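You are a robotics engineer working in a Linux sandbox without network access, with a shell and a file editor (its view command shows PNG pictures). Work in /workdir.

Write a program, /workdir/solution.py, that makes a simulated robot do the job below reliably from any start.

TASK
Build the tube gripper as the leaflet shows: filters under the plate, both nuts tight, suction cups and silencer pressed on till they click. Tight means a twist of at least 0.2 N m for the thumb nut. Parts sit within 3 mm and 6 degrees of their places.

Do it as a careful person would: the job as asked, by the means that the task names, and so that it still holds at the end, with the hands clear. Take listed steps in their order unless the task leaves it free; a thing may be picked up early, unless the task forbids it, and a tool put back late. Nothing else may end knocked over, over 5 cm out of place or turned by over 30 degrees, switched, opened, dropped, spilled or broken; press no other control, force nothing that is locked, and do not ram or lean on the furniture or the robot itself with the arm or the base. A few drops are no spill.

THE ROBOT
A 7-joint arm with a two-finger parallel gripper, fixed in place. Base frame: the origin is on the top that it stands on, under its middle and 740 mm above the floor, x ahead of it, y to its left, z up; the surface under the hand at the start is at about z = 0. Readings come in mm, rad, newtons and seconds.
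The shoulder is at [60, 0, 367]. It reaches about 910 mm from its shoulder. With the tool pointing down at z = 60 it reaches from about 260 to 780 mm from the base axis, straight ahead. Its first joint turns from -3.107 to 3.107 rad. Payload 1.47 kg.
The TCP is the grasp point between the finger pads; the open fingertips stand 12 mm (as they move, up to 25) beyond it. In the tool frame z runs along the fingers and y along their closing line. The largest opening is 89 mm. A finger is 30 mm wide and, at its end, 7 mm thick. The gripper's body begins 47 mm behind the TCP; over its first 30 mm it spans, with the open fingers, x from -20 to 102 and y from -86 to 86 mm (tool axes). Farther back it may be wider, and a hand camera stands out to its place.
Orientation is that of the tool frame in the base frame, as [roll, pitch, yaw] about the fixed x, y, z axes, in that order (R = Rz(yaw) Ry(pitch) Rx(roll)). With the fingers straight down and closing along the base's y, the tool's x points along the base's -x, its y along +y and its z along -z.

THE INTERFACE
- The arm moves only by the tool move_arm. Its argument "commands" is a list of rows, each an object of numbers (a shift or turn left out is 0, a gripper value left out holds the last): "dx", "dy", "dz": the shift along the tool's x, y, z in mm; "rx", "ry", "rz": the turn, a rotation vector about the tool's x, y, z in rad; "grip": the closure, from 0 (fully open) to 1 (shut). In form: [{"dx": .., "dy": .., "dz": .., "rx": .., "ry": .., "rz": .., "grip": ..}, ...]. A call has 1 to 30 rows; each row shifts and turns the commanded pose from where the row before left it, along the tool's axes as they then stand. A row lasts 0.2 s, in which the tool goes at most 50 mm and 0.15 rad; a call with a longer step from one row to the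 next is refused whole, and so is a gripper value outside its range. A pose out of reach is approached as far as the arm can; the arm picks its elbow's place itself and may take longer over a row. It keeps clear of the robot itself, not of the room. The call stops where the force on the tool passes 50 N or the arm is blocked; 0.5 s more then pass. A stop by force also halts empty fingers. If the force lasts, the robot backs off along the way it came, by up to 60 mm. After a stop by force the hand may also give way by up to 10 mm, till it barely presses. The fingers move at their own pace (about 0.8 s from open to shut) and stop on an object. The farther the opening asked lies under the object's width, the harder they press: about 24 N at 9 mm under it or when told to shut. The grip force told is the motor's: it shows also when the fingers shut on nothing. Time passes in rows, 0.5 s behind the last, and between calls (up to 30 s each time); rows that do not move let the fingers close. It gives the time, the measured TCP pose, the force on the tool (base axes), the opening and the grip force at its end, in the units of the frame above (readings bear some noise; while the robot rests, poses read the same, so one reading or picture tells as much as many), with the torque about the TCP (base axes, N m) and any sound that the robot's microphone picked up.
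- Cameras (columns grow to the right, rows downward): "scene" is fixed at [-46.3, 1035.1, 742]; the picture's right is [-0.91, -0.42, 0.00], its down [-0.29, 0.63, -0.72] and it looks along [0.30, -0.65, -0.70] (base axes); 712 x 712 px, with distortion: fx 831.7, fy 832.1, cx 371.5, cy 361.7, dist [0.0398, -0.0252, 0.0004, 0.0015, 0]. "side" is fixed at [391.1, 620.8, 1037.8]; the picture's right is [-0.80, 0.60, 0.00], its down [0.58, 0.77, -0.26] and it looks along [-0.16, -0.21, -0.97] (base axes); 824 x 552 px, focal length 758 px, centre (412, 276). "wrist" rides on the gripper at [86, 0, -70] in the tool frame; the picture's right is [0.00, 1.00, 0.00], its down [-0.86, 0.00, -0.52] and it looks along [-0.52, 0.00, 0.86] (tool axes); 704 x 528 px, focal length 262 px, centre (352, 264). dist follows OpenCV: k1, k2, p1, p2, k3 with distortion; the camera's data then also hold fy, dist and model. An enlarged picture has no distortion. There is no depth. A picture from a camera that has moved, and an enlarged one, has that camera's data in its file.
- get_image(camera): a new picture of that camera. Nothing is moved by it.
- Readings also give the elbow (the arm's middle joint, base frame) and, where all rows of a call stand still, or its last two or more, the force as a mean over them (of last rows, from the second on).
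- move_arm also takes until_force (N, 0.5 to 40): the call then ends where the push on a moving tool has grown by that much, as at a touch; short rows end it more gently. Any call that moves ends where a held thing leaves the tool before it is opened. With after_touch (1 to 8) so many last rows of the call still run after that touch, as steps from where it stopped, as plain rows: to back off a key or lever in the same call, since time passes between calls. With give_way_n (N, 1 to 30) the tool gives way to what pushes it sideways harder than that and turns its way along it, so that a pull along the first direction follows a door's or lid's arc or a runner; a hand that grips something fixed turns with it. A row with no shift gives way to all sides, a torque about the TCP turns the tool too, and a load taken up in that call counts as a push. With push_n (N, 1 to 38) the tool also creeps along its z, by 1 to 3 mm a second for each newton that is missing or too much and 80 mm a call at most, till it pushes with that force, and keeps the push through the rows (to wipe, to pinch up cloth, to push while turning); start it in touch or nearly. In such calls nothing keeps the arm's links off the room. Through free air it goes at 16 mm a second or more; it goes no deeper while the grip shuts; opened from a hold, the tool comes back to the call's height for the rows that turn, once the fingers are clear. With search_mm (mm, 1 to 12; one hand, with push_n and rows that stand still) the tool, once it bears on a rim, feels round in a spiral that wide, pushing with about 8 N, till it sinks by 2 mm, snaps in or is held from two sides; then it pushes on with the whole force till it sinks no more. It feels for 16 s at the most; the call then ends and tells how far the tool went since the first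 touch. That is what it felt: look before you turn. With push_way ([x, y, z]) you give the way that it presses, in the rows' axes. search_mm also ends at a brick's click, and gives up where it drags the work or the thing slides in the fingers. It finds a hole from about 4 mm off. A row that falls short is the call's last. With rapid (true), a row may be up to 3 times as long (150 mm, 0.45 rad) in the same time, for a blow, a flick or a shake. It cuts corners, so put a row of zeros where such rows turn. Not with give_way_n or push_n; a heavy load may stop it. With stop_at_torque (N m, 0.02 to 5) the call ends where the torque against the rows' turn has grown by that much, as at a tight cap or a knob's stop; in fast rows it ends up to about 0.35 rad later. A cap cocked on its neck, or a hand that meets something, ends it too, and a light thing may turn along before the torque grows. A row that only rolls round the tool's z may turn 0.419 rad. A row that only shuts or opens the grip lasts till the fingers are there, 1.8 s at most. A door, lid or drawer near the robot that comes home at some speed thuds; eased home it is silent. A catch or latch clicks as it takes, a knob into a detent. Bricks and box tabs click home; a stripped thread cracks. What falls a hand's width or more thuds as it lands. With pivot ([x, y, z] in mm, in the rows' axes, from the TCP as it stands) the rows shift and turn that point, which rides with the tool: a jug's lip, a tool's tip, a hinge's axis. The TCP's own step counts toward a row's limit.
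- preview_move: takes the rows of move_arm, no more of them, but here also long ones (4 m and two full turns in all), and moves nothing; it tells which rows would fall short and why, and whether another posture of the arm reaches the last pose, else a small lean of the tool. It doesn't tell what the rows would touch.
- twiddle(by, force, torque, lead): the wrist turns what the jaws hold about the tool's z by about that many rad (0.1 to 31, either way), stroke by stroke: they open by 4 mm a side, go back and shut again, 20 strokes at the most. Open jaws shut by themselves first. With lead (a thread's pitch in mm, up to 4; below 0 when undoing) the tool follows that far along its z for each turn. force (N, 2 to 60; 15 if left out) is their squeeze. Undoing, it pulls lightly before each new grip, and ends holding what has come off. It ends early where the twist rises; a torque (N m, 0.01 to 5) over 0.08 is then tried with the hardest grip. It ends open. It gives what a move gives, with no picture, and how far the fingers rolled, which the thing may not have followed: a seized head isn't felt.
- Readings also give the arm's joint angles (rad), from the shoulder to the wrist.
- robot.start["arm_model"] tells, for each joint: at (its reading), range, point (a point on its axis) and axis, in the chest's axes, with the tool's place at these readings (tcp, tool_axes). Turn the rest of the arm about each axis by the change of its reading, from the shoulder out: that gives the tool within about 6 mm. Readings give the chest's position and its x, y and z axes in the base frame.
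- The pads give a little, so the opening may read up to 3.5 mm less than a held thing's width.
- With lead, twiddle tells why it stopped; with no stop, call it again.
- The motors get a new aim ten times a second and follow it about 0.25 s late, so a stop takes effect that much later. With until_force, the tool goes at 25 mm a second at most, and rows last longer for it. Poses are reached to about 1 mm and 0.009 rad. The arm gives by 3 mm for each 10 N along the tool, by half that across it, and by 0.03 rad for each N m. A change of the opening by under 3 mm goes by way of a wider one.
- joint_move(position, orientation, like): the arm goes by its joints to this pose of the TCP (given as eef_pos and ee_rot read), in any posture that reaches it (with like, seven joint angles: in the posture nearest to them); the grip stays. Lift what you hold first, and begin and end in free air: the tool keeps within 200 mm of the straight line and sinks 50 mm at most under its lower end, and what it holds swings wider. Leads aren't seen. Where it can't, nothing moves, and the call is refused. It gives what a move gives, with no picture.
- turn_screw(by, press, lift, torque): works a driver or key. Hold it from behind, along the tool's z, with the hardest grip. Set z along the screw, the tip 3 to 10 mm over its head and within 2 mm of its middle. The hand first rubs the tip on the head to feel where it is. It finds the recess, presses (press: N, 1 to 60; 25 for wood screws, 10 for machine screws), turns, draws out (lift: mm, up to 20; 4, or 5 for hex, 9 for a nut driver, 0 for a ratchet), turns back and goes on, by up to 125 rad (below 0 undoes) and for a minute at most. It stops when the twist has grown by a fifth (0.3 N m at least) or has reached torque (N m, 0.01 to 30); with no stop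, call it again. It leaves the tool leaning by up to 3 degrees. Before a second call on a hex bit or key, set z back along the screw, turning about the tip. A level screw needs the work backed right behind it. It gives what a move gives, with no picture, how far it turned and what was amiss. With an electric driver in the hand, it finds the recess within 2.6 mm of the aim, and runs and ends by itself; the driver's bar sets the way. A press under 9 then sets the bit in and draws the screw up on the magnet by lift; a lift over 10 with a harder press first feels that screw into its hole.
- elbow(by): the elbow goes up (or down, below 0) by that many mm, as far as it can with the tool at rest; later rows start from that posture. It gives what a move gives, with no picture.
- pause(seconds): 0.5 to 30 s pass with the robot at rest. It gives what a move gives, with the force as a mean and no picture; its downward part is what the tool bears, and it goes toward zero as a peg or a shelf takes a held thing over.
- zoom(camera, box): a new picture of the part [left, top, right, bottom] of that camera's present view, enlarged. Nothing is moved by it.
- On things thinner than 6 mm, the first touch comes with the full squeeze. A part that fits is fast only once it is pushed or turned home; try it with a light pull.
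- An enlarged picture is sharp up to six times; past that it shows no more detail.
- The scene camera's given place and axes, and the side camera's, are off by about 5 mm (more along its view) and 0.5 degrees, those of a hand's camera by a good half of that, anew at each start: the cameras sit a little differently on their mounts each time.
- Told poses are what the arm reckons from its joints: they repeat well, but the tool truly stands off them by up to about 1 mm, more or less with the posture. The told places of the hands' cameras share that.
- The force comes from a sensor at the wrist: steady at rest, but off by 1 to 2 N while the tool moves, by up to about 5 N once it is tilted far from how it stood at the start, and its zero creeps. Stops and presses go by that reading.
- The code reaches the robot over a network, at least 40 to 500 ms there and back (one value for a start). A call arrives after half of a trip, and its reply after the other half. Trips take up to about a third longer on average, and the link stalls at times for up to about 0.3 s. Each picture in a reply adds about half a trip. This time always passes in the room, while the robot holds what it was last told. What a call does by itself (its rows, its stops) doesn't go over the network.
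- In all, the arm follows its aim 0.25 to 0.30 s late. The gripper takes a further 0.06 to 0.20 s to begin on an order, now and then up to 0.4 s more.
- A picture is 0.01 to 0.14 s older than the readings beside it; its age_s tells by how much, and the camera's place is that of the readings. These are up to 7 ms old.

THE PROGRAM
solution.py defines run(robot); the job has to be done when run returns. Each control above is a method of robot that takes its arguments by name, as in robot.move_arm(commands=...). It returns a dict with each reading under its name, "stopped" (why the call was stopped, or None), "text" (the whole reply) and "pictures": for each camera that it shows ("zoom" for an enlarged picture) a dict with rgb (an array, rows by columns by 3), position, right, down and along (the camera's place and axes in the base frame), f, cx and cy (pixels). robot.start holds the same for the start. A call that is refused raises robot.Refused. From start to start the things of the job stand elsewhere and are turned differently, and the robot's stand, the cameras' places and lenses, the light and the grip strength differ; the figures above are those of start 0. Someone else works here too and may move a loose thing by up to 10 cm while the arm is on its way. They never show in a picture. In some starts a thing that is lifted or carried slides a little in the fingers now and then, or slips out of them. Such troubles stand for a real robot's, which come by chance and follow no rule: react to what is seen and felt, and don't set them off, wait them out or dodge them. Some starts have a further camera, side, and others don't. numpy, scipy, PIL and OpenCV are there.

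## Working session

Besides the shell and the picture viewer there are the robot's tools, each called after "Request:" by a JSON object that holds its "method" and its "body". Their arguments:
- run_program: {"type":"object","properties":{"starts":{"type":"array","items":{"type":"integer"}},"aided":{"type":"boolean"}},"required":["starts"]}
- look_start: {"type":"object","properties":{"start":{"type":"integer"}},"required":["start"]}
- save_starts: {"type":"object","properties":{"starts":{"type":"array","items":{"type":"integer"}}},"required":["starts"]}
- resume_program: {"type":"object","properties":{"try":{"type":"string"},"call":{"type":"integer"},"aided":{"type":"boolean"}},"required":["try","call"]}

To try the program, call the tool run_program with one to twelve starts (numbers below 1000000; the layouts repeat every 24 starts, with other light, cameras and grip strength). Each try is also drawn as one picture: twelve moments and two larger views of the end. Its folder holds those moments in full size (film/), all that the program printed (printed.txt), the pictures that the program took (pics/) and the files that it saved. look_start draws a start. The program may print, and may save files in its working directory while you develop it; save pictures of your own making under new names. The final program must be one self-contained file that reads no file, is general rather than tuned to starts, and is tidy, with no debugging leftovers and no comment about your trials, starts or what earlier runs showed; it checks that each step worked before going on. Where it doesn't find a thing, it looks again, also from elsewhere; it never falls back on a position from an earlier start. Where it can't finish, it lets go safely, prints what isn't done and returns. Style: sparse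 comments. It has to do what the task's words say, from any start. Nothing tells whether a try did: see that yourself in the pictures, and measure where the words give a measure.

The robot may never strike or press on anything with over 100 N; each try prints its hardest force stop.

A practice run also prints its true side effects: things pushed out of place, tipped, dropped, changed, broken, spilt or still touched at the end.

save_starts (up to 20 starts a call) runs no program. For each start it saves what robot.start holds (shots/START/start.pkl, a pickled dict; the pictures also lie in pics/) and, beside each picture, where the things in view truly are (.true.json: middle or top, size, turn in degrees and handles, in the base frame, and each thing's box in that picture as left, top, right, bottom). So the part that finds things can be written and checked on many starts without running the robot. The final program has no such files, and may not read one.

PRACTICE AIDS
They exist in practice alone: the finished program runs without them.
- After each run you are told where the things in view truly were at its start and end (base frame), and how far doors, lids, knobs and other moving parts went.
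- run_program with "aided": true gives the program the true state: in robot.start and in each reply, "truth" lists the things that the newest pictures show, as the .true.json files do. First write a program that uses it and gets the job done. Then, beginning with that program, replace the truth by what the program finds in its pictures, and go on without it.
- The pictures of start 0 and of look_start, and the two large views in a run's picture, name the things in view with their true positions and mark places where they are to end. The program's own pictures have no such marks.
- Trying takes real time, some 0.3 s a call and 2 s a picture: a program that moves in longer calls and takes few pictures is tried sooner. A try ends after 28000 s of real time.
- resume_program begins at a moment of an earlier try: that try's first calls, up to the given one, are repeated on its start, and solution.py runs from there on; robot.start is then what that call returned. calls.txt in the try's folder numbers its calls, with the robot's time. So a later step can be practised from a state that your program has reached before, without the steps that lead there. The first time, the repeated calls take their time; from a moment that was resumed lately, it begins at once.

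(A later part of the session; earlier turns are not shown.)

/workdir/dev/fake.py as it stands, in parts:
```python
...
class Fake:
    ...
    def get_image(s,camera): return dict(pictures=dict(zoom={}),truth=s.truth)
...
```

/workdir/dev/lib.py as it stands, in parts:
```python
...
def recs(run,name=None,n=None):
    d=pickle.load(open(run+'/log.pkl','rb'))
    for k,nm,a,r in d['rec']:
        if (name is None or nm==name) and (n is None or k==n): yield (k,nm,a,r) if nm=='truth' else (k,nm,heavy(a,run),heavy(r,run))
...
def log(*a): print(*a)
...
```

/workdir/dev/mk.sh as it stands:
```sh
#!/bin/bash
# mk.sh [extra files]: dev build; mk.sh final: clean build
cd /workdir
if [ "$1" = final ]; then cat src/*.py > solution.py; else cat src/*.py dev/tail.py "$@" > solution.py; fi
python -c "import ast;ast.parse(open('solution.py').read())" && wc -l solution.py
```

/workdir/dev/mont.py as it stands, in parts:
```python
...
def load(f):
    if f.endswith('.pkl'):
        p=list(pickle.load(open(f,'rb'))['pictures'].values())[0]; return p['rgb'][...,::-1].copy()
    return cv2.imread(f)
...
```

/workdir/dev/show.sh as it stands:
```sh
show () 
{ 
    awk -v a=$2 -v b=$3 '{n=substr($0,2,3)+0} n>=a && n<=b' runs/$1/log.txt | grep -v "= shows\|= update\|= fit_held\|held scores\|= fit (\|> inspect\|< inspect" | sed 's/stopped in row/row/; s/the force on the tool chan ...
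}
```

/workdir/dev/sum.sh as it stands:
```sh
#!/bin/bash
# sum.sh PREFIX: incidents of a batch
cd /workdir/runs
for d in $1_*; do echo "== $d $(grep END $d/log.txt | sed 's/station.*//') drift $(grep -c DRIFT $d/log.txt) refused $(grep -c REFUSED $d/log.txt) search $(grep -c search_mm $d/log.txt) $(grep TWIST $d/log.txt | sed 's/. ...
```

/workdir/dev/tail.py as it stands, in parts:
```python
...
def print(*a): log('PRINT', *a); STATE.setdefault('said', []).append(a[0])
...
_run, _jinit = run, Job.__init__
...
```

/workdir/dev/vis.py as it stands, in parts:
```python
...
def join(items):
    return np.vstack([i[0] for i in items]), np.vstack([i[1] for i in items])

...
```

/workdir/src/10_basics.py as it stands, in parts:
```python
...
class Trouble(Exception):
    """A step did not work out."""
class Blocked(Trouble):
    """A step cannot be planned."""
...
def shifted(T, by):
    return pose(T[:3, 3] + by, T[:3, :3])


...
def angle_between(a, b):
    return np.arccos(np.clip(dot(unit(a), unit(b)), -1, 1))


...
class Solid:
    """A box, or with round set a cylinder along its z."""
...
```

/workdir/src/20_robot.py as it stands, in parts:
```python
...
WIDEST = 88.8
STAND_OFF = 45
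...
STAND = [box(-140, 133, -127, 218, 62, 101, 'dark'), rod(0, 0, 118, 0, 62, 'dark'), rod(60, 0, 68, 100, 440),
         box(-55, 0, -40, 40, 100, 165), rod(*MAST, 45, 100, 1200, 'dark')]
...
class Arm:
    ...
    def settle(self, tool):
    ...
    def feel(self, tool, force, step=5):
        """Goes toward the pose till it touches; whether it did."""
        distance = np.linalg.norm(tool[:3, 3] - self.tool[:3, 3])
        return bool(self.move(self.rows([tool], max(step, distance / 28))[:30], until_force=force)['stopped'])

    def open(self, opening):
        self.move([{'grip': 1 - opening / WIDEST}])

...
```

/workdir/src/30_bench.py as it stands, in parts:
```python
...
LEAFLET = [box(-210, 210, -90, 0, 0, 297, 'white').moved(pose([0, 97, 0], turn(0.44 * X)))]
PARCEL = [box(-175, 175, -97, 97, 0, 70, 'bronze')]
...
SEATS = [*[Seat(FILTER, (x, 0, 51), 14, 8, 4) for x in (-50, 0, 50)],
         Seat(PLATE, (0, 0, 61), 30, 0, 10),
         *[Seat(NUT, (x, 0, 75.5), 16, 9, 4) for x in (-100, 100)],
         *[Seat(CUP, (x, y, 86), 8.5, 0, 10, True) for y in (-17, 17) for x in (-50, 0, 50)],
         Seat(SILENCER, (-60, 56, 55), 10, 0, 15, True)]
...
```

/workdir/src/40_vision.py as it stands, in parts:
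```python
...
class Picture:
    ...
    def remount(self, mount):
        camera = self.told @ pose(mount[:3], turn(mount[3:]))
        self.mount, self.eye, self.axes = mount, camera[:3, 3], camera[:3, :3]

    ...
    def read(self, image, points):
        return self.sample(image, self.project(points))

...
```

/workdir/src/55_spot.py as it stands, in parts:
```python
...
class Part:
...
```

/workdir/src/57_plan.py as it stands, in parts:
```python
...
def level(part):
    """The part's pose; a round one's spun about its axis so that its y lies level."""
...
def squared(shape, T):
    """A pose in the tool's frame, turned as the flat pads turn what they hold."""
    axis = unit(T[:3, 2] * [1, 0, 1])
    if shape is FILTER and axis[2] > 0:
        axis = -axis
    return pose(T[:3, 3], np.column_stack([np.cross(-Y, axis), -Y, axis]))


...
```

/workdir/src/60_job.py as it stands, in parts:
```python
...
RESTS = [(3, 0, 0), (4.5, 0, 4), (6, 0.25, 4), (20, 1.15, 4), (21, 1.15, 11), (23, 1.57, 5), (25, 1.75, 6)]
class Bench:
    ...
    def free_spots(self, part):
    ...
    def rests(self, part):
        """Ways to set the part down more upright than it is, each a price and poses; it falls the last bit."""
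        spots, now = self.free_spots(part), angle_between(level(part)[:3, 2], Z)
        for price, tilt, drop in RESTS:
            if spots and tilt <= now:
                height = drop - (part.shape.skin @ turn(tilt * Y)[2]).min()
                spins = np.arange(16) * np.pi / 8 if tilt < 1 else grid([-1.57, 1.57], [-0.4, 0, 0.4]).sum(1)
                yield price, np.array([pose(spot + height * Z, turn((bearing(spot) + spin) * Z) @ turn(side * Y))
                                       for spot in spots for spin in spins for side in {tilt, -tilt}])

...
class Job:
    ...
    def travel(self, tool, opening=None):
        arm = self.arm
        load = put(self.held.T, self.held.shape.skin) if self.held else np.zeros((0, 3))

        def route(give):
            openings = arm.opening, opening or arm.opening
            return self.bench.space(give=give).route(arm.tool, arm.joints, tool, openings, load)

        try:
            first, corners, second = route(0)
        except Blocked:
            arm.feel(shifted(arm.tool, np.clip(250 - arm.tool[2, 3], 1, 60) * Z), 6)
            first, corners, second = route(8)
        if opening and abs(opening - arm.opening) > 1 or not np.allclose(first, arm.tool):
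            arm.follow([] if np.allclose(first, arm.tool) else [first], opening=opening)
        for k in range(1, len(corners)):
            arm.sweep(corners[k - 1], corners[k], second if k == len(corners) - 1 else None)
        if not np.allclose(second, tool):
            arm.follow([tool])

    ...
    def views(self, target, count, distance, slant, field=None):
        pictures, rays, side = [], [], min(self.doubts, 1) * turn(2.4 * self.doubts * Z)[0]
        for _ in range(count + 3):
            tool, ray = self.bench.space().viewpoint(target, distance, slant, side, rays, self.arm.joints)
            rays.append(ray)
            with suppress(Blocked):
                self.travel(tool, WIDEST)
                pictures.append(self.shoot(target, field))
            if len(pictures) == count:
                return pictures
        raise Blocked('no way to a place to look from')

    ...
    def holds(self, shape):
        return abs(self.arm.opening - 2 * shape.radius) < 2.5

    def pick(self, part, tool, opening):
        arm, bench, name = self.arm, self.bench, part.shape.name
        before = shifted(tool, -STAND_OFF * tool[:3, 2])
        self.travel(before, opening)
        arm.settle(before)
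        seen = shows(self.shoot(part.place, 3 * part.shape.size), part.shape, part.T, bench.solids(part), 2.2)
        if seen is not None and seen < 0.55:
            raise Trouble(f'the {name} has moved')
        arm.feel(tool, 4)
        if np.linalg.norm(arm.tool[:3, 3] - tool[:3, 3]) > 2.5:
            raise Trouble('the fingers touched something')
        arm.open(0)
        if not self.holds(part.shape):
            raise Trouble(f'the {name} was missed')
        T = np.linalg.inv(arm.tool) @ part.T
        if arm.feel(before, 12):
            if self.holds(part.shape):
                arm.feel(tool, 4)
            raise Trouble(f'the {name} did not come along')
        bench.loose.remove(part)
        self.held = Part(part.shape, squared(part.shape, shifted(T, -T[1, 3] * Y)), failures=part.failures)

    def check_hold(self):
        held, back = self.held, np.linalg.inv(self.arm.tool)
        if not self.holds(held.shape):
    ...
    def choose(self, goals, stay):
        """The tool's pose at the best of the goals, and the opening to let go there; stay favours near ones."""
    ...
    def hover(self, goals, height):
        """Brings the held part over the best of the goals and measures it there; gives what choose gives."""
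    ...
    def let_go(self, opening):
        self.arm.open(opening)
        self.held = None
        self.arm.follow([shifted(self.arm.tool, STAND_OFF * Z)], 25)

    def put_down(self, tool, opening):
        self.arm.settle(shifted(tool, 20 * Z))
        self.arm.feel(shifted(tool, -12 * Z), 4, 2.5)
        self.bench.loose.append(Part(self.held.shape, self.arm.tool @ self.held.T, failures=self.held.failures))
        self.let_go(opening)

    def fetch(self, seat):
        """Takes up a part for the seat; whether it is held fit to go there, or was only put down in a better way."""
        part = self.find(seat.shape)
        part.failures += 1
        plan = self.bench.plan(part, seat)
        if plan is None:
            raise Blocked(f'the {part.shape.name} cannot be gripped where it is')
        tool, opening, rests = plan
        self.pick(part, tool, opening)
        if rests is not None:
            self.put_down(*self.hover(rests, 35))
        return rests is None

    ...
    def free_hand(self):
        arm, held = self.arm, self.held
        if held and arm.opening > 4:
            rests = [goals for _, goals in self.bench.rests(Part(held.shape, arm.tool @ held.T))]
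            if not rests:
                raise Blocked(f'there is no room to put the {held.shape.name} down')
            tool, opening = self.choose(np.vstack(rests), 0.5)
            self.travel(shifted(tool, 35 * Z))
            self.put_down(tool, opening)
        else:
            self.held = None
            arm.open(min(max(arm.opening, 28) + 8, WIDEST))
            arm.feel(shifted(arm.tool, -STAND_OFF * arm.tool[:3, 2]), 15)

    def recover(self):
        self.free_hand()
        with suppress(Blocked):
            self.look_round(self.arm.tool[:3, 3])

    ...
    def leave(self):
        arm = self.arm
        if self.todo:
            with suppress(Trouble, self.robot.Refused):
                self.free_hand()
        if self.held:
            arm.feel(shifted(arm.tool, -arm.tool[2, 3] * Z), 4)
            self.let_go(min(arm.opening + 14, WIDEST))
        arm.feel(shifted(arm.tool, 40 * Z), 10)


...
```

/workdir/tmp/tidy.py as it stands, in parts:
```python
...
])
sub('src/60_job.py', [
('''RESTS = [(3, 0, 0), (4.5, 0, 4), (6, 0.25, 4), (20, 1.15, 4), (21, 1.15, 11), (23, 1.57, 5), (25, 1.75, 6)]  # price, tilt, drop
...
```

Request:
{"method": "run_program", "body": {"starts": [96,97,98,99,100,101,102,103,104,105,106,107], "aided": false}}

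```text
start 96: the program ran to its end; ended at 930 s after 533 calls; force stops 0; side effects: none; picture: runs/036_start96/film.png
truly, at the start (base frame, mm): bronze filter middle [434.0, 477.0, 11.0], turned 5.0 degrees; bronze filter middle [191.0, 399.0, 11.0], turned 109.0 degrees; bronze filter middle [312.0, 585.0, 11.0], turned 30.0 degrees; cup plate middle [185.0, 590.0, 14.0], turned -67.0 degrees; thumb nut middle [473.0, 164.0, 8.0], turned -17.0 degrees; thumb nut middle [450.0, 97.0, 8.0], turned 109.0 degrees; suction cup middle [406.0, 333.0, 13.0], turned -175.0 degrees; suction cup middle [352.0, 387.0, 21.0], turned -61.0 degrees; suction cup middle [443.0, 251.0, 13.0], turned -7.0 degrees; suction cup middle [342.0, 186.0, 19.0], turned 83.0 degrees; suction cup middle [376.0, 503.0, 13.0], turned 122.0 degrees; suction cup middle [205.0, 244.0, 13.0], turned -19.0 degrees; silencer middle [372.0, 286.0, 21.0], turned 35.0 degrees; leaflet middle [615.0, 373.0, 133.0], turned -87.0 degrees
truly, at the end (base frame, mm): bronze filter middle [305.0, 400.0, 51.0], turned 4.0 degrees; bronze filter middle [305.0, 451.0, 51.0], turned 109.0 degrees; bronze filter middle [306.0, 350.0, 51.0], turned 34.0 degrees; cup plate middle [306.0, 401.0, 68.0], turned -90.0 degrees; thumb nut middle [305.0, 300.0, 75.0], turned -47.0 degrees; thumb nut middle [305.0, 500.0, 75.0], turned 89.0 degrees; suction cup middle [289.0, 351.0, 86.0], turned -174.0 degrees; suction cup middle [288.0, 451.0, 86.0], turned 105.0 degrees; suction cup middle [322.0, 451.0, 86.0], turned 38.0 degrees; suction cup middle [289.0, 401.0, 86.0], turned 83.0 degrees; suction cup middle [323.0, 401.0, 86.0], turned 152.0 degrees; suction cup middle [323.0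, 351.0, 86.0], turned -64.0 degrees; silencer middle [249.0, 340.0, 55.0], turned 36.0 degrees; leaflet middle [615.0, 373.0, 133.0], turned -87.0 degrees
The tube gripper is built. retries 1

start 97: the program ran to its end; ended at 949 s after 516 calls; force stops 0; side effects: none; picture: runs/036_start97/film.png
truly, at the start (base frame, mm): bronze filter middle [434.0, 436.0, 11.0], turned 144.0 degrees; bronze filter middle [280.0, 502.0, 11.0], turned 71.0 degrees; bronze filter middle [315.0, 485.0, 11.0], turned 0.0 degrees; cup plate middle [316.0, 673.0, 23.0], turned -62.0 degrees; thumb nut middle [392.0, 390.0, 8.0], turned -13.0 degrees; thumb nut middle [403.0, 11.0, 14.0], turned -9.0 degrees; suction cup middle [468.0, 301.0, 13.0], turned -106.0 degrees; suction cup middle [487.0, 155.0, 13.0], turned 95.0 degrees; suction cup middle [454.0, -6.0, 13.0], turned 55.0 degrees; suction cup middle [193.0, 333.0, 13.0], turned -139.0 degrees; suction cup middle [370.0, 267.0, 13.0], turned -152.0 degrees; suction cup middle [367.0, 128.0, 19.0], turned -56.0 degrees; silencer middle [317.0, 133.0, 27.0], turned 106.0 degrees; taped parcel middle [625.0, -80.0, 28.0], turned -88.0 degrees
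truly, at the end (base frame, mm): bronze filter middle [305.0, 400.0, 51.0], turned 149.0 degrees; bronze filter middle [304.0, 349.0, 51.0], turned 78.0 degrees; bronze filter middle [305.0, 300.0, 51.0], turned 0.0 degrees; cup plate middle [305.0, 351.0, 68.0], turned 90.0 degrees; thumb nut middle [305.0, 450.0, 75.0], turned -33.0 degrees; thumb nut middle [305.0, 250.0, 75.0], turned -28.0 degrees; suction cup middle [322.0, 401.0, 86.0], turned -136.0 degrees; suction cup middle [323.0, 301.0, 86.0], turned 110.0 degrees; suction cup middle [322.0, 351.0, 86.0], turned 85.0 degrees; suction cup middle [288.0, 401.0, 86.0], turned -64.0 degrees; suction cup middle [289.0, 301.0, 86.0], turned -137.0 degrees; suction cup middle [288.0, 351.0, 86.0], turned -131.0 degrees; silencer middle [249.0, 290.0, 55.0], turned 92.0 degrees; leaflet middle [641.0, 359.0, 133.0], turned -90.0 degrees; taped parcel middle [625.0, 780.0, 35.0], turned -92.0 degrees
The tube gripper is built. retries 0

start 98: the program ran to its end; ended at 993 s after 530 calls; force stops 0; side effects: none; picture: runs/036_start98/film.png
truly, at the start (base frame, mm): bronze filter middle [120.0, 476.0, 11.0], turned 31.0 degrees; bronze filter middle [330.0, 557.0, 11.0], turned -10.0 degrees; bronze filter middle [400.0, 517.0, 11.0], turned -149.0 degrees; cup plate middle [354.0, 732.0, 28.0], turned 165.0 degrees; thumb nut middle [480.0, 496.0, 8.0], turned 180.0 degrees; thumb nut middle [306.0, 183.0, 14.0], turned 93.0 degrees; suction cup middle [399.0, 380.0, 13.0], turned 57.0 degrees; suction cup middle [468.0, 0.0, 13.0], turned 133.0 degrees; suction cup middle [458.0, 208.0, 13.0], turned 73.0 degrees; suction cup middle [425.0, 69.0, 13.0], turned -167.0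 degrees; suction cup middle [399.0, 281.0, 13.0], turned -122.0 degrees; suction cup middle [515.0, 169.0, 13.0], turned 42.0 degrees; silencer middle [89.0, 362.0, 21.0], turned -138.0 degrees
truly, at the end (base frame, mm): bronze filter middle [305.0, 450.0, 51.0], turned 25.0 degrees; bronze filter middle [305.0, 350.0, 51.0], turned -1.0 degrees; bronze filter middle [305.0, 400.0, 51.0], turned -154.0 degrees; cup plate middle [306.0, 401.0, 68.0], turned 90.0 degrees; thumb nut middle [305.0, 500.0, 75.0], turned 164.0 degrees; thumb nut middle [305.0, 300.0, 75.0], turned 74.0 degrees; suction cup middle [289.0, 401.0, 86.0], turned 77.0 degrees; suction cup middle [289.0, 451.0, 86.0], turned 123.0 degrees; suction cup middle [323.0, 401.0, 86.0], turned 117.0 degrees; suction cup middle [323.0, 451.0, 86.0], turned -77.0 degrees; suction cup middle [323.0, 351.0, 86.0], turned -106.0 degrees; suction cup middle [289.0, 351.0, 86.0], turned 57.0 degrees; silencer middle [249.0, 340.0, 55.0], turned -153.0 degrees; leaflet middle [623.0, 412.0, 133.0], turned -89.0 degrees
The tube gripper is built. retries 1

start 99: the program ran to its end; ended at 857 s after 518 calls; force stops 0; side effects: none; picture: runs/036_start99/film.png
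truly, at the start (base frame, mm): bronze filter middle [541.0, 47.0, 11.0], turned -20.0 degrees; bronze filter middle [711.0, 285.0, 11.0], turned -91.0 degrees; bronze filter middle [532.0, -128.0, 11.0], turned 132.0 degrees; cup plate middle [600.0, 337.0, 14.0], turned 39.0 degrees; thumb nut middle [215.0, -197.0, 14.0], turned -30.0 degrees; thumb nut middle [302.0, 10.0, 8.0], turned 4.0 degrees; suction cup middle [205.0, -6.0, 13.0], turned 34.0 degrees; suction cup middle [182.0, -321.0, 13.0], turned 154.0 degrees; suction cup middle [460.0, -49.0, 21.0], turned -83.0 degrees; suction cup middle [347.0, 73.0, 13.0], turned 158.0 degrees; suction cup middle [315.0, -195.0, 19.0], turned 102.0 degrees; suction cup middle [528.0, -35.0, 13.0], turned 174.0 degrees; silencer middle [449.0, -197.0, 21.0], turned 133.0 degrees; taped parcel middle [350.0, -534.0, 28.0], turned -133.0 degrees; leaflet middle [657.0, -218.0, 133.0], turned -134.0 degrees
truly, at the end (base frame, mm): bronze filter middle [428.0, -4.0, 51.0], turned -19.0 degrees; bronze filter middle [463.0, 32.0, 51.0], turned -166.0 degrees; bronze filter middle [392.0, -40.0, 51.0], turned 135.0 degrees; cup plate middle [429.0, -4.0, 68.0], turned 45.0 degrees; thumb nut middle [357.0, -74.0, 75.0], turned -45.0 degrees; thumb nut middle [499.0, 67.0, 75.0], turned -33.0 degrees; suction cup middle [381.0, -27.0, 86.0], turned -39.0 degrees; suction cup middle [476.0, 19.0, 86.0], turned 170.0 degrees; suction cup middle [452.0, 43.0, 86.0], turned -83.0 degrees; suction cup middle [441.0, -16.0, 86.0], turned 129.0 degrees; suction cup middle [417.0, 8.0, 86.0], turned 72.0 degrees; suction cup middle [405.0, -51.0, 86.0], turned -157.0 degrees; silencer middle [346.0, -6.0, 55.0], turned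 -167.0 degrees; leaflet middle [657.0, -218.0, 133.0], turned -134.0 degrees
The tube gripper is built. retries 0

start 100: the program ran to its end; ended at 870 s after 514 calls; force stops 0; side effects: none; picture: runs/036_start100/film.png
truly, at the start (base frame, mm): bronze filter middle [325.0, 379.0, 11.0], turned -109.0 degrees; bronze filter middle [323.0, 164.0, 11.0], turned 148.0 degrees; bronze filter middle [373.0, 359.0, 11.0], turned 28.0 degrees; cup plate middle [84.0, 376.0, 31.0], turned 168.0 degrees; thumb nut middle [521.0, 300.0, 8.0], turned -100.0 degrees; thumb nut middle [625.0, 374.0, 8.0], turned 57.0 degrees; suction cup middle [412.0, 301.0, 21.0], turned -15.0 degrees; suction cup middle [372.0, 154.0, 13.0], turned -9.0 degrees; suction cup middle [543.0, 120.0, 13.0], turned 161.0 degrees; suction cup middle [588.0, 170.0, 13.0], turned -24.0 degrees; suction cup middle [710.0, 440.0, 13.0], turned 108.0 degrees; suction cup middle [475.0, 171.0, 13.0], turned -28.0 degrees; silencer middle [427.0, 353.0, 21.0], turned 149.0 degrees; taped parcel middle [-30.0, 575.0, 35.0], turned -2.0 degrees; leaflet middle [382.0, 569.0, 133.0], turned -5.0 degrees
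truly, at the end (base frame, mm): bronze filter middle [450.0, 255.0, 51.0], turned -106.0 degrees; bronze filter middle [351.0, 255.0, 51.0], turned 146.0 degrees; bronze filter middle [400.0, 255.0, 51.0], turned 35.0 degrees; cup plate middle [399.0, 254.0, 68.0], turned 180.0 degrees; thumb nut middle [500.0, 255.0, 75.0], turned -122.0 degrees; thumb nut middle [300.0, 255.0, 75.0], turned 36.0 degrees; suction cup middle [349.0, 237.0, 86.0], turned -14.0 degrees; suction cup middle [349.0, 271.0, 86.0], turned -39.0 degrees; suction cup middle [449.0, 271.0, 86.0], turned 176.0 degrees; suction cup middle [399.0, 271.0, 86.0], turned 6.0 degrees; suction cup middle [449.0, 237.0, 86.0], turned -42.0 degrees; suction cup middle [399.0, 237.0, 86.0], turned 150.0 degrees; silencer middle [460.0, 199.0, 55.0], turned 179.0 degrees; leaflet middle [382.0, 569.0, 133.0], turned -5.0 degrees
The tube gripper is built. retries 0

start 101: the program ran to its end; ended at 842 s after 513 calls; force stops 0; side effects: none; picture: runs/036_start101/film.png
truly, at the start (base frame, mm): bronze filter middle [699.0, -226.0, 11.0], turned 5.0 degrees; bronze filter middle [497.0, -460.0, 11.0], turned 156.0 degrees; bronze filter middle [405.0, -458.0, 11.0], turned 24.0 degrees; cup plate middle [628.0, -317.0, 18.0], turned -168.0 degrees; thumb nut middle [400.0, -224.0, 8.0], turned 115.0 degrees; thumb nut middle [-48.0, -447.0, 8.0], turned -27.0 degrees; suction cup middle [288.0, -418.0, 13.0], turned -81.0 degrees; suction cup middle [-20.0, -290.0, 19.0], turned -158.0 degrees; suction cup middle [185.0, -401.0, 13.0], turned -81.0 degrees; suction cup middle [193.0, -91.0, 13.0], turned -156.0 degrees; suction cup middle [364.0, -147.0, 13.0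], turned 159.0 degrees; suction cup middle [45.0, -347.0, 19.0], turned -113.0 degrees; silencer middle [350.0, -409.0, 21.0], turned -64.0 degrees
truly, at the end (base frame, mm): bronze filter middle [350.0, -305.0, 51.0], turned 12.0 degrees; bronze filter middle [300.0, -305.0, 51.0], turned 163.0 degrees; bronze filter middle [250.0, -304.0, 51.0], turned 12.0 degrees; cup plate middle [299.0, -306.0, 68.0], turned -180.0 degrees; thumb nut middle [200.0, -305.0, 75.0], turned 67.0 degrees; thumb nut middle [400.0, -305.0, 75.0], turned -48.0 degrees; suction cup middle [299.0, -323.0, 86.0], turned -65.0 degrees; suction cup middle [299.0, -289.0, 86.0], turned -143.0 degrees; suction cup middle [249.0, -323.0, 86.0], turned -20.0 degrees; suction cup middle [249.0, -289.0, 86.0], turned 129.0 degrees; suction cup middle [349.0, -323.0, 86.0], turned 129.0 degrees; suction cup middle [349.0, -289.0, 86.0], turned -98.0 degrees; silencer middle [240.0, -249.0, 55.0], turned -4.0 degrees; leaflet middle [320.0, -613.0, 133.0], turned -173.0 degrees
The tube gripper is built. retries 0

start 102: the program ran to its end; ended at 907 s after 510 calls; force stops 0; side effects: none; picture: runs/036_start102/film.png
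truly, at the start (base frame, mm): bronze filter middle [312.0, 64.0, 11.0], turned -29.0 degrees; bronze filter middle [86.0, 451.0, 11.0], turned 3.0 degrees; bronze filter middle [334.0, 215.0, 11.0], turned 45.0 degrees; cup plate middle [101.0, 286.0, 18.0], turned -137.0 degrees; thumb nut middle [523.0, 424.0, 8.0], turned 65.0 degrees; thumb nut middle [414.0, 393.0, 8.0], turned -8.0 degrees; suction cup middle [346.0, 392.0, 13.0], turned -130.0 degrees; suction cup middle [747.0, 470.0, 13.0], turned -147.0 degrees; suction cup middle [568.0, 220.0, 13.0], turned 175.0 degrees; suction cup middle [761.0, 264.0, 19.0], turned 31.0 degrees; suction cup middle [587.0, 411.0, 11.0], turned -126.0 degrees; suction cup middle [725.0, 322.0, 19.0], turned -19.0 degrees; silencer middle [451.0, 194.0, 21.0], turned -155.0 degrees
truly, at the end (base frame, mm): bronze filter middle [400.0, 306.0, 51.0], turned -28.0 degrees; bronze filter middle [501.0, 305.0, 51.0], turned 5.0 degrees; bronze filter middle [450.0, 305.0, 51.0], turned 44.0 degrees; cup plate middle [451.0, 305.0, 68.0], turned 180.0 degrees; thumb nut middle [350.0, 305.0, 75.0], turned 44.0 degrees; thumb nut middle [550.0, 305.0, 75.0], turned -29.0 degrees; suction cup middle [451.0, 322.0, 86.0], turned -145.0 degrees; suction cup middle [401.0, 322.0, 86.0], turned 109.0 degrees; suction cup middle [501.0, 322.0, 86.0], turned 161.0 degrees; suction cup middle [451.0, 288.0, 86.0], turned -120.0 degrees; suction cup middle [501.0, 288.0, 86.0], turned -103.0 degrees; suction cup middle [401.0, 288.0, 86.0], turned -94.0 degrees; silencer middle [510.0, 249.0, 55.0], turned 145.0 degrees; leaflet middle [455.0, 604.0, 133.0], turned 0.0 degrees
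The tube gripper is built. retries 0

start 103: the program ran to its end; ended at 1072 s after 553 calls; force stops 0; side effects: none; picture: runs/036_start103/film.png
truly, at the start (base frame, mm): bronze filter middle [596.0, -178.0, 11.0], turned 167.0 degrees; bronze filter middle [478.0, -109.0, 11.0], turned -177.0 degrees; bronze filter middle [606.0, -268.0, 11.0], turned -38.0 degrees; cup plate middle [567.0, -357.0, 28.0], turned -6.0 degrees; thumb nut middle [401.0, -100.0, 8.0], turned 173.0 degrees; thumb nut middle [132.0, -345.0, 14.0], turned 138.0 degrees; suction cup middle [528.0, -141.0, 13.0], turned -60.0 degrees; suction cup middle [361.0, -368.0, 13.0], turned 140.0 degrees; suction cup middle [186.0, -422.0, 13.0], turned -108.0 degrees; suction cup middle [49.0, -445.0, 13.0], turned 93.0 degrees; suction cup middle [95.0, -240.0, 19.0], turned 10.0 degrees; suction cup middle [403.0, -152.0, 13.0], turned -168.0 degrees; silencer middle [417.0, -341.0, 21.0], turned 103.0 degrees; leaflet middle [424.0, -571.0, 133.0], turned 177.0 degrees; taped parcel middle [-30.0, -575.0, 28.0], turned -178.0 degrees
truly, at the end (base frame, mm): bronze filter middle [451.0, -255.0, 51.0], turned 162.0 degrees; bronze filter middle [350.0, -255.0, 51.0], turned -175.0 degrees; bronze filter middle [400.0, -255.0, 51.0], turned -34.0 degrees; cup plate middle [400.0, -255.0, 68.0], turned 0.0 degrees; thumb nut middle [500.0, -255.0, 75.0], turned 156.0 degrees; thumb nut middle [300.0, -255.0, 75.0], turned 120.0 degrees; suction cup middle [350.0, -272.0, 86.0], turned -61.0 degrees; suction cup middle [450.0, -272.0, 86.0], turned 140.0 degrees; suction cup middle [400.0, -272.0, 86.0], turned -153.0 degrees; suction cup middle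 [350.0, -238.0, 86.0], turned 94.0 degrees; suction cup middle [400.0, -238.0, 86.0], turned -5.0 degrees; suction cup middle [450.0, -238.0, 86.0], turned -107.0 degrees; silencer middle [340.0, -199.0, 55.0], turned 119.0 degrees; leaflet middle [424.0, -571.0, 133.0], turned 177.0 degrees
The tube gripper is built. retries 0

start 104: the program ran to its end; ended at 926 s after 559 calls; force stops 0; side effects: none; picture: runs/036_start104/film.png
truly, at the start (base frame, mm): bronze filter middle [547.0, 490.0, 11.0], turned 33.0 degrees; bronze filter middle [573.0, 150.0, 11.0], turned -106.0 degrees; bronze filter middle [598.0, 113.0, 11.0], turned 54.0 degrees; cup plate middle [729.0, 396.0, 27.0], turned -113.0 degrees; thumb nut middle [308.0, 10.0, 14.0], turned 70.0 degrees; thumb nut middle [498.0, 32.0, 8.0], turned 27.0 degrees; suction cup middle [326.0, 81.0, 19.0], turned -39.0 degrees; suction cup middle [301.0, -102.0, 19.0], turned 151.0 degrees; suction cup middle [259.0, 232.0, 13.0], turned -121.0 degrees; suction cup middle [340.0, 281.0, 13.0], turned -50.0 degrees; suction cup middle [373.0, 221.0, 13.0], turned 171.0 degrees; suction cup middle [529.0, 101.0, 13.0], turned -176.0 degrees; silencer middle [230.0, 90.0, 21.0], turned -150.0 degrees; leaflet middle [708.0, -42.0, 133.0], turned -135.0 degrees; taped parcel middle [385.0, -357.0, 28.0], turned -133.0 degrees
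truly, at the end (base frame, mm): bronze filter middle [499.0, 208.0, 51.0], turned 27.0 degrees; bronze filter middle [463.0, 173.0, 51.0], turned -110.0 degrees; bronze filter middle [429.0, 138.0, 51.0], turned 55.0 degrees; cup plate middle [463.0, 173.0, 68.0], turned -135.0 degrees; thumb nut middle [392.0, 102.0, 75.0], turned 51.0 degrees; thumb nut middle [534.0, 244.0, 75.0], turned 36.0 degrees; suction cup middle [475.0, 161.0, 86.0], turned -52.0 degrees; suction cup middle [439.0, 126.0, 86.0], turned 135.0 degrees; suction cup middle [451.0, 185.0, 86.0], turned -32.0 degrees; suction cup middle [415.0, 150.0, 86.0], turned 55.0 degrees; suction cup middle [486.0, 221.0, 86.0], turned 56.0 degrees; suction cup middle [510.0, 197.0, 86.0], turned 154.0 degrees; silencer middle [549.0, 415.0, 8.0], turned 68.0 degrees
Not done: silencer retries 14

start 105: the program ran to its end; ended at 899 s after 509 calls; force stops 0; side effects: none; picture: runs/036_start105/film.png
truly, at the start (base frame, mm): bronze filter middle [450.0, -171.0, 11.0], turned -85.0 degrees; bronze filter middle [321.0, 94.0, 11.0], turned -28.0 degrees; bronze filter middle [351.0, 284.0, 11.0], turned -29.0 degrees; cup plate middle [298.0, 216.0, 26.0], turned -155.0 degrees; thumb nut middle [601.0, 34.0, 8.0], turned 23.0 degrees; thumb nut middle [737.0, -103.0, 8.0], turned 179.0 degrees; suction cup middle [499.0, -338.0, 13.0], turned -42.0 degrees; suction cup middle [516.0, -216.0, 13.0], turned -42.0 degrees; suction cup middle [751.0, -257.0, 19.0], turned 173.0 degrees; suction cup middle [659.0, -83.0, 13.0], turned -128.0 degrees; suction cup middle [471.0, 13.0, 13.0], turned 63.0 degrees; suction cup middle [652.0, -14.0, 13.0], turned 46.0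 degrees; silencer middle [544.0, -272.0, 21.0], turned -15.0 degrees; leaflet middle [746.0, 93.0, 133.0], turned -44.0 degrees
truly, at the end (base frame, mm): bronze filter middle [498.0, -67.0, 51.0], turned -87.0 degrees; bronze filter middle [533.0, -103.0, 51.0], turned -26.0 degrees; bronze filter middle [569.0, -137.0, 51.0], turned -25.0 degrees; cup plate middle [534.0, -103.0, 68.0], turned 135.0 degrees; thumb nut middle [463.0, -32.0, 75.0], turned 6.0 degrees; thumb nut middle [605.0, -173.0, 75.0], turned 161.0 degrees; suction cup middle [581.0, -126.0, 86.0], turned -27.0 degrees; suction cup middle [558.0, -150.0, 86.0], turned -41.0 degrees; suction cup middle [546.0, -91.0, 86.0], turned -140.0 degrees; suction cup middle [511.0, -55.0, 86.0], turned -143.0 degrees; suction cup middle [522.0, -115.0, 86.0], turned 18.0 degrees; suction cup middle [487.0, -80.0, 86.0], turned -179.0 degrees; silencer middle [537.0, -185.0, 55.0], turned 0.0 degrees; leaflet middle [746.0, 93.0, 133.0], turned -44.0 degrees
The tube gripper is built. retries 0

start 106: the program ran to its end; ended at 979 s after 579 calls; force stops 0; side effects: none; picture: runs/036_start106/film.png
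truly, at the start (base frame, mm): bronze filter middle [367.0, -433.0, 11.0], turned -101.0 degrees; bronze filter middle [144.0, -622.0, 11.0], turned 119.0 degrees; bronze filter middle [538.0, -555.0, 11.0], turned -101.0 degrees; cup plate middle [448.0, -601.0, 14.0], turned -91.0 degrees; thumb nut middle [198.0, -396.0, 11.0], turned 45.0 degrees; thumb nut middle [-255.0, -249.0, 8.0], turned 173.0 degrees; suction cup middle [358.0, -380.0, 13.0], turned 139.0 degrees; suction cup middle [158.0, -212.0, 13.0], turned -57.0 degrees; suction cup middle [-132.0, -333.0, 13.0], turned 173.0 degrees; suction cup middle [279.0, -473.0, 13.0], turned 170.0 degrees; suction cup middle [-74.0, -410.0, 13.0], turned -46.0 degrees; suction cup middle [73.0, -508.0, 13.0], turned 100.0 degrees; silencer middle [1.0, -200.0, 21.0], turned 149.0 degrees
truly, at the end (base frame, mm): bronze filter middle [173.0, -463.0, 51.0], turned -102.0 degrees; bronze filter middle [103.0, -392.0, 51.0], turned 125.0 degrees; bronze filter middle [138.0, -428.0, 51.0], turned -56.0 degrees; cup plate middle [138.0, -428.0, 68.0], turned 135.0 degrees; thumb nut middle [209.0, -498.0, 75.0], turned 9.0 degrees; thumb nut middle [67.0, -357.0, 75.0], turned 157.0 degrees; suction cup middle [161.0, -475.0, 86.0], turned 139.0 degrees; suction cup middle [91.0, -404.0, 86.0], turned -88.0 degrees; suction cup middle [126.0, -440.0, 86.0], turned 173.0 degrees; suction cup middle [150.0, -416.0, 86.0], turned -115.0 degrees; suction cup middle [115.0, -380.0, 86.0], turned -106.0 degrees; suction cup middle [185.0, -451.0, 86.0], turned -130.0 degrees; silencer middle [135.0, -346.0, 55.0], turned 164.0 degrees; leaflet middle [-70.0, -662.0, 133.0], turned 139.0 degrees
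The tube gripper is built. retries 2

start 107: the program ran to its end; ended at 870 s after 509 calls; force stops 0; side effects: none; picture: runs/036_start107/film.png
truly, at the start (base frame, mm): bronze filter middle [119.0, 246.0, 11.0], turned 100.0 degrees; bronze filter middle [250.0, 234.0, 11.0], turned 49.0 degrees; bronze filter middle [396.0, 220.0, 11.0], turned -98.0 degrees; cup plate middle [27.0, 332.0, 24.0], turned 51.0 degrees; thumb nut middle [354.0, 169.0, 11.0], turned 67.0 degrees; thumb nut middle [565.0, 84.0, 8.0], turned -133.0 degrees; suction cup middle [417.0, -244.0, 13.0], turned -77.0 degrees; suction cup middle [403.0, -47.0, 19.0], turned 106.0 degrees; suction cup middle [433.0, 183.0, 13.0], turned -170.0 degrees; suction cup middle [589.0, -131.0, 19.0], turned -130.0 degrees; suction cup middle [682.0, -129.0, 13.0], turned 71.0 degrees; suction cup middle [621.0, -8.0, 13.0], turned 91.0 degrees; silencer middle [409.0, 147.0, 21.0], turned 57.0 degrees
truly, at the end (base frame, mm): bronze filter middle [321.0, 110.0, 51.0], turned 87.0 degrees; bronze filter middle [358.0, 75.0, 51.0], turned 22.0 degrees; bronze filter middle [286.0, 145.0, 51.0], turned -83.0 degrees; cup plate middle [321.0, 110.0, 68.0], turned -45.0 degrees; thumb nut middle [392.0, 39.0, 75.0], turned 92.0 degrees; thumb nut middle [251.0, 180.0, 75.0], turned -33.0 degrees; suction cup middle [309.0, 98.0, 86.0], turned -62.0 degrees; suction cup middle [274.0, 133.0, 86.0], turned -178.0 degrees; suction cup middle [298.0, 157.0, 86.0], turned 175.0 degrees; suction cup middle [345.0, 63.0, 86.0], turned -54.0 degrees; suction cup middle [333.0, 122.0, 86.0], turned -73.0 degrees; suction cup middle [369.0, 87.0, 86.0], turned 107.0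 degrees; silencer middle [325.0, 28.0, 55.0], turned 79.0 degrees; leaflet middle [543.0, 329.0, 133.0], turned -47.0 degrees
The tube gripper is built. retries 0
```

```bash
cd /workdir && cp tmp/final_034.py solution.py; dev/sum.sh 036 | uniq -c | cut -c1-150; n=$(grep "> fill (<seat silencer" runs/036_start104/log.txt | cut -c2-4); source dev/show.sh; show 036_start104 $n 560 230 | head -70
```

```text
      1 == 036_start100 [513   870] END done 13 real 1005 cpu 51  drift 0 refused 1 search 4  0.39 grip 27.8  0.34 grip 27.8 
      1 == 036_start101 [513   842] END done 13 real 960 cpu 39  drift 25 refused 0 search 1  0.3 grip 28.3  0.39 grip 27.5 
      1 == 036_start102 [510   907] END done 13 real 967 cpu 45  drift 0 refused 0 search 0  0.35 grip 27.6  0.34 grip 27.7 
      1 == 036_start103 [533  1071] END done 13 real 1113 cpu 39  drift 0 refused 20 search 2  0.28 grip 27.8  0.3 grip 28.0 
      1 == 036_start104 [559   926] END done 12 real 1012 cpu 54  drift 0 refused 0 search 0  0.36 grip 21.5  0.37 grip 21.9 
      1 [361 624] the suction cup has moved.
      1 [526 874] the silencer has slipped.
      1 [555 919] the silencer has slipped.
     10 [555 919] the silencer cannot be put down as it is held.
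      1 [555 919] Stopped: the silencer could not be fitted.
      1 [559 926] Not done: silencer
      1 == 036_start105 [509   899] END done 13 real 979 cpu 48  drift 0 refused 0 search 0  0.31 grip 27.9  0.29 grip 28.1 
      1 == 036_start106 [579   979] END done 13 real 1097 cpu 67  drift 6 refused 0 search 0  0.29 grip 26.4  0.33 grip 27.3 
      1 [226 387] the thumb nut has moved.
      1 [406 701] the suction cup was missed.
      1 == 036_start107 [509   870] END done 13 real 984 cpu 44  drift 0 refused 0 search 0  0.28 grip 27.2  0.39 grip 28.4 
      1 == 036_start96 [533   930] END done 13 real 976 cpu 43  drift 0 refused 0 search 1  0.32 grip 28.3  0.33 grip 28.2 
      1 [ 82 140] the filter has moved.
      1 == 036_start97 [516   949] END done 13 real 1050 cpu 44  drift 0 refused 0 search 2  0.29 grip 28.0  0.34 grip 27.9 
      1 == 036_start98 [530   993] END done 13 real 1078 cpu 43  drift 0 refused 0 search 0  0.28 grip 27.8  0.3 grip 27.9 
      1 [ 59 113] the filter has moved.
      1 == 036_start99 [518   857] END done 13 real 936 cpu 47  drift 0 refused 0 search 0  0.29 grip 24.0  0.33 grip 23.5 
[511 849] > verify (<seat suction cup (50, 17, 86)>, (pic511))
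[511 849] < verify -> True 
[511 849] > fill (<seat silencer (-60, 56, 55)>)
[512 850] move_arm {} p [486.4, 241.7, 146.3] F [-0.4, -0.5, 0.0] w 88.8 
[516 858] loose <silencer [229.6 91.1 21.5]/0.0 q1.00>
[516 858] = grasp (<silencer [229.6 91.1 21.5]/0.0 q1.00>, array(24, 4, 4)) -> ([233.7 93.4 44.3]/160.0, 30, 1.15) 
[516 858] > pick (<silencer [229.6 91.1 21.5]/0.0 q1.00>, [233.7 93.4 44.3]/160.0, 30)
[517 860] move_arm {} p [207.7, 186.5, 156.2] F [-0.2, -0.5, -0.2] w 30.0 
[523 869] move_arm {'until_force': 4} p [233.3, 93.3, 44.4] F [-0.2, -0.5, -0.2] w 30.0 
[524 870] move_arm {} p [233.3, 93.4, 44.3] F [-0.2, -0.6, -0.1] w 16.0 
[525 872] move_arm {'until_force': 12} p [246.6, 101.1, 86.5] F [-0.3, -0.7, -0.5] w 16.0 
[525 872] > insert (<seat silencer (-60, 56, 55)>)
[526 874] ! insert Trouble('the silencer has slipped')
[526 874] PRINT Trying again: the silencer has slipped.
[526 874] > recover ()
[527 875] move_arm {} p [384.7, 168.9, 137.6] F [-0.1, -0.7, -0.2] w 36.0 
[528 878] move_arm {'until_force': 15} p [397.7, 161.3, 179.9] F [-0.2, -0.7, -0.6] w 36.0 
[528 878] > look_round ([397.7 161.3 179.9])
[529 879] move_arm {} p [398.1, 161.4, 180.2] F [0.0, -0.8, -0.3] w 88.8 
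[535 886] loose <silencer [292.2 120.2 0.8]/53.8 q0.82>
[535 886] > verify (<seat silencer (-60, 56, 55)>, ())
[543 896] < verify -> False cpu 1.6
[547 902] loose <silencer [289.8 121.2 8.3]/89.3 q1.00>
[547 902] = grasp (<silencer [289.8 121.2 8.3]/89.3 q1.00>, array(24, 4, 4)) -> (None, None, inf) 
[547 902] = grasp (<silencer [289.8 121.2 8.3]/89.3 q1.00>, array(48, 4, 4)) -> (None, None, inf) 
[547 902] = grasp (<silencer [289.8 121.2 8.3]/89.3 q1.00>, array(48, 4, 4)) -> (None, None, inf) 
[547 902] = grasp (<silencer [289.8 121.2 8.3]/89.3 q1.00>, array(96, 4, 4)) -> (None, None, inf) 
[547 902] = grasp (<silencer [289.8 121.2 8.3]/89.3 q1.00>, array(36, 4, 4)) -> ([282.3 124.3 31.3]/162.4, 30, 5.62) 
[547 902] = grasp (<silencer [289.8 121.2 8.3]/89.3 q1.00>, array(36, 4, 4)) -> ([282.3 124.3 31.3]/162.4, 30, 5.57) 
[547 902] > pick (<silencer [289.8 121.2 8.3]/89.3 q1.00>, [282.3 124.3 31.3]/162.4, 30)
[548 907] move_arm {} p [351.0, 195.5, 137.6] F [0.2, -0.5, 0.0] w 29.6 
[551 912] move_arm {'until_force': 4} p [281.9, 124.1, 31.3] F [0.3, -0.3, 0.4] w 29.6 row 9: touch
[552 913] move_arm {} p [281.8, 124.0, 31.2] F [-0.1, -0.4, -0.1] w 15.6 
[553 916] move_arm {'until_force': 12} p [284.6, 137.8, 73.7] F [0.2, -0.8, -0.2] w 6.8 
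[555 919] PRINT Trying again: the silencer has slipped.
[555 919] > recover ()
[555 919] ! recover Blocked('the silencer cannot be put down as it is held')
[555 919] PRINT Trying again: the silencer cannot be put down as it is held.
[555 919] > recover ()
[555 919] ! recover Blocked('the silencer cannot be put down as it is held')
[555 919] PRINT Trying again: the silencer cannot be put down as it is held.
[555 919] > recover ()
[555 919] ! recover Blocked('the silencer cannot be put down as it is held')
[555 919] PRINT Trying again: the silencer cannot be put down as it is held.
[555 919] > recover ()
[555 919] ! recover Blocked('the silencer cannot be put down as it is held')
[555 919] PRINT Trying again: the silencer cannot be put down as it is held.
[555 919] > recover ()
[555 919] ! recover Blocked('the silencer cannot be put down as it is held')
[555 919] PRINT Trying again: the silencer cannot be put down as it is held.
[555 919] > recover ()
[555 919] ! recover Blocked('the silencer cannot be put down as it is held')
[555 919] PRINT Trying again: the silencer cannot be put down as it is held.
[555 919] > recover ()
[555 919] ! recover Blocked('the silencer cannot be put down as it is held')
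[555 919] PRINT Trying again: the silencer cannot be put down as it is held.
[555 919] > recover ()
[555 919] ! recover Blocked('the silencer cannot be put down as it is held')
[555 919] PRINT Trying again: the silencer cannot be put down as it is held.
[555 919] > recover ()
[555 919] ! recover Blocked('the silencer cannot be put down as it is held')
[555 919] PRINT Trying again: the silencer cannot be put down as it is held.
[555 919] > recover ()
[555 919] ! recover Blocked('the silencer cannot be put down as it is held')
[555 919] PRINT Trying again: the silencer cannot be put down as it is held.
[555 919] ! fill Trouble('the silencer could not be fitted')
[555 919] PRINT Stopped: the silencer could not be fitted.
[556 922] move_arm {'until_force': 4} p [512.9, 427.6, 27.8] F [0.0, -1.0, 1.0] w 6.8 row 11: touch
[557 923] move_arm {} p [513.0, 427.8, 28.2] F [0.5, -0.2, 0.7] w 20.8 
[559 926] move_arm {'until_force': 10} p [512.2, 427.6, 112.2] F [0.6, -0.9, 0.1] w 20.8 
```

```bash
cd /workdir && cat > tmp/ed.py <<'E'
def sub(path, pairs):
    s = open(path).read()
    for a, b in pairs:
        assert s.count(a) == 1, (path, s.count(a), a)
        s = s.replace(a, b)
    open(path, 'w').write(s)
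E
python - <<'E'
exec(open('tmp/ed.py').read())
sub('src/60_job.py', [
('''        """Ways to set the part down more upright than it is, each a price and poses; it falls the last bit."""
        spots, now = self.free_spots(part), angle_between(level(part)[:3, 2], Z)
        for price, tilt, drop in RESTS:
            if spots and tilt <= now:
''','''        """Ways to set the part down, the most upright first, each a price and poses; it falls the last bit."""
        spots, now = self.free_spots(part), angle_between(level(part)[:3, 2], Z)
        for price, tilt, drop in RESTS + [(32, now, 3)]:
            if spots and tilt < now + 0.15:
'''),
('''        self.held = Part(part.shape, squared(part.shape, shifted(T, -T[1, 3] * Y)), failures=part.failures)
''','''        self.held = Part(part.shape, squared(part.shape, shifted(T, -T[1, 3] * Y)), failures=part.failures)
        if not self.holds(part.shape):
            raise Trouble(f'the {name} has slipped')
'''),
('''    def put_down(self, tool, opening):
        self.arm.settle(shifted(tool, 20 * Z))
        self.arm.feel(shifted(tool, -12 * Z), 4, 2.5)
        self.bench.loose.append(Part(self.held.shape, self.arm.tool @ self.held.T, failures=self.held.failures))
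        self.let_go(opening)
''','''    def put_down(self, opening=None):
        arm, held = self.arm, self.held
        arm.feel(shifted(arm.tool, -arm.tool[2, 3] * Z), 4, 2.5)
        self.bench.loose.append(Part(held.shape, arm.tool @ held.T, failures=held.failures))
        self.let_go(opening or 2 * held.shape.radius + 14)
'''),
('''            self.put_down(*self.hover(rests, 35))
''','''            tool, opening = self.hover(rests, 35)
            self.arm.settle(shifted(tool, 20 * Z))
            self.put_down(opening)
'''),
('''            if not rests:
                raise Blocked(f'there is no room to put the {held.shape.name} down')
            tool, opening = self.choose(np.vstack(rests), 0.5)
            self.travel(shifted(tool, 35 * Z))
            self.put_down(tool, opening)
''','''            with suppress(Blocked):
                if rests:
                    self.travel(shifted(self.choose(np.vstack(rests), 0.5)[0], STAND_OFF * Z))
            self.put_down()
'''),
('''        arm = self.arm
        if self.todo:
''','''        if self.todo:
'''),
('''            arm.feel(shifted(arm.tool, -arm.tool[2, 3] * Z), 4)
            self.let_go(min(arm.opening + 14, WIDEST))
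        arm.feel(shifted(arm.tool, 40 * Z), 10)
''','''            self.put_down()
        self.arm.feel(shifted(self.arm.tool, 40 * Z), 10)
'''),
])
E
cat dev/t_odd.py; cat > dev/state.py <<'E'
"""state.py RUN DONE: prints a harness that takes a try up again with DONE seats filled."""
exec(open('/workdir/dev/lib.py').read())
def state(run, done):
    d=pickle.load(open(run+'/log.pkl','rb'))
    k,nm,a,r=next(x for x in recs(run,'fit'))
    n=len(STAND)+len(LEAFLET)+2*len(PARCEL)
    return dict(station=d['station'],mount=d['mount'],mat=a[1][0].mat,backdrop=a[4][:n])
if __name__=='__main__' and len(sys.argv)>2:
    s=state(sys.argv[1],0); L=lambda v:f'np.array({np.asarray(v).tolist()})'
    print(f'''
def _ji(self, robot):
    STATE['job'] = self
    robot.start = dict(robot.pause(seconds=0.5), pictures={{c: robot.get_image(camera=c)['pictures'][c] for c in ('scene', 'wrist')}})
    _jinit(self, robot)
    self.mat, self.mount, b = {L(s['mat'])}, {L(s['mount'])}, self.bench
    self.lens.remount(self.mount)
    b.station = {L(s['station'])}
    b.backdrop = [{', '.join(f"Solid({L(x.frame)}, {L(x.half)}, {x.round}, {x.colour!r})" for x in s['backdrop'])}]
    b.done, self.todo = SEATS[:{sys.argv[2]}], SEATS[{sys.argv[2]}:]
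Job.__init__ = _ji
Job.get_bearings = lambda self: self.recover()
''')
E
python dev/state.py runs/036_start104 12 > tmp/h104.py && dev/mk.sh tmp/h104.py
```

```text
exec(open('dev/lib.py').read()); exec(open('dev/stations.py').read())
rng=np.random.default_rng(int(sys.argv[1]))
for sh,att,h in ((FILTER,90,8),(CUP,90,11),(CUP,180,12.5),(SILENCER,90,8),(SILENCER,180,21),(NUT,180,7.5),(NUT,90,13.8),(NUT,33,10.5)):
    print(sh.name,att)
    for k in range(4):
        x,y,yaw=STATIONS[rng.integers(24)][1]; b=Bench(); b.station=pose([x,y,0],turn(yaw*Z)); b.backdrop=STAND+moved(LEAFLET,b.station@pose([0,-320,0]))
        seat=[s for s in SEATS if s.shape is sh][-1]; b.done=SEATS[:SEATS.index(seat)]
        while 1:
            p=put(b.station,[rng.uniform(-350,350),rng.uniform(-150,200),h]); r=np.linalg.norm((p-SHOULDER)[:2])
            if gaps([s for s in b.solids() if s.frame[2,3]>0],p[None],60)[0]>35 and 250<r<720: break
        part=Part(sh,pose(p,turn(rng.uniform(0,7)*Z)@turn(np.radians(att)*X)),failures=1); out=[]
        for step in range(5):
            b.loose=[part]
            t=time.time(); plan=b.plan(part,seat); t=time.time()-t
            if plan is None: out.append(f'NONE r{r:.0f} {t:.0f}s'); break
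            tool,op,rests=plan; inh=squared(sh,np.linalg.inv(tool)@part.T); b.loose=[]
            goals=b.seat_poses(seat) if rests is None else rests
            pt=b.space().best_pose(goals@np.linalg.inv(inh),Z,sh)[0]
            if pt is None: out.append('NOPUT'); break
            T=pt@inh; tilt=angle_between(T[:3,2],Z); low=put(T,sh.skin)[:,2].min()
            out.append(f"{'seat' if rests is None else f't{np.degrees(tilt):.0f} d{low:.0f}'} l{np.degrees(angle_between(tool[:3,2],-Z)):.0f}>{np.degrees(angle_between(pt[:3,2],-Z)):.0f} x{inh[0,3]:.0f} z{inh[2,3]:.0f} {t:.0f}s")
            if rests is None: break
            if tilt<.5 or sh is NUT and tilt<1.3: part=Part(sh,pose(T[:3,3]*[1,1,0]+sh.height/2*Z),failures=1)
            else: part=Part(sh,pose(T[:3,3]*[1,1,0]+sh.radius*Z,swing(T[:3,2],T[:3,2]*[1,1,0])@T[:3,:3]),failures=1)
        print('    ',' | '.join(out),flush=True)
1714 solution.py
```

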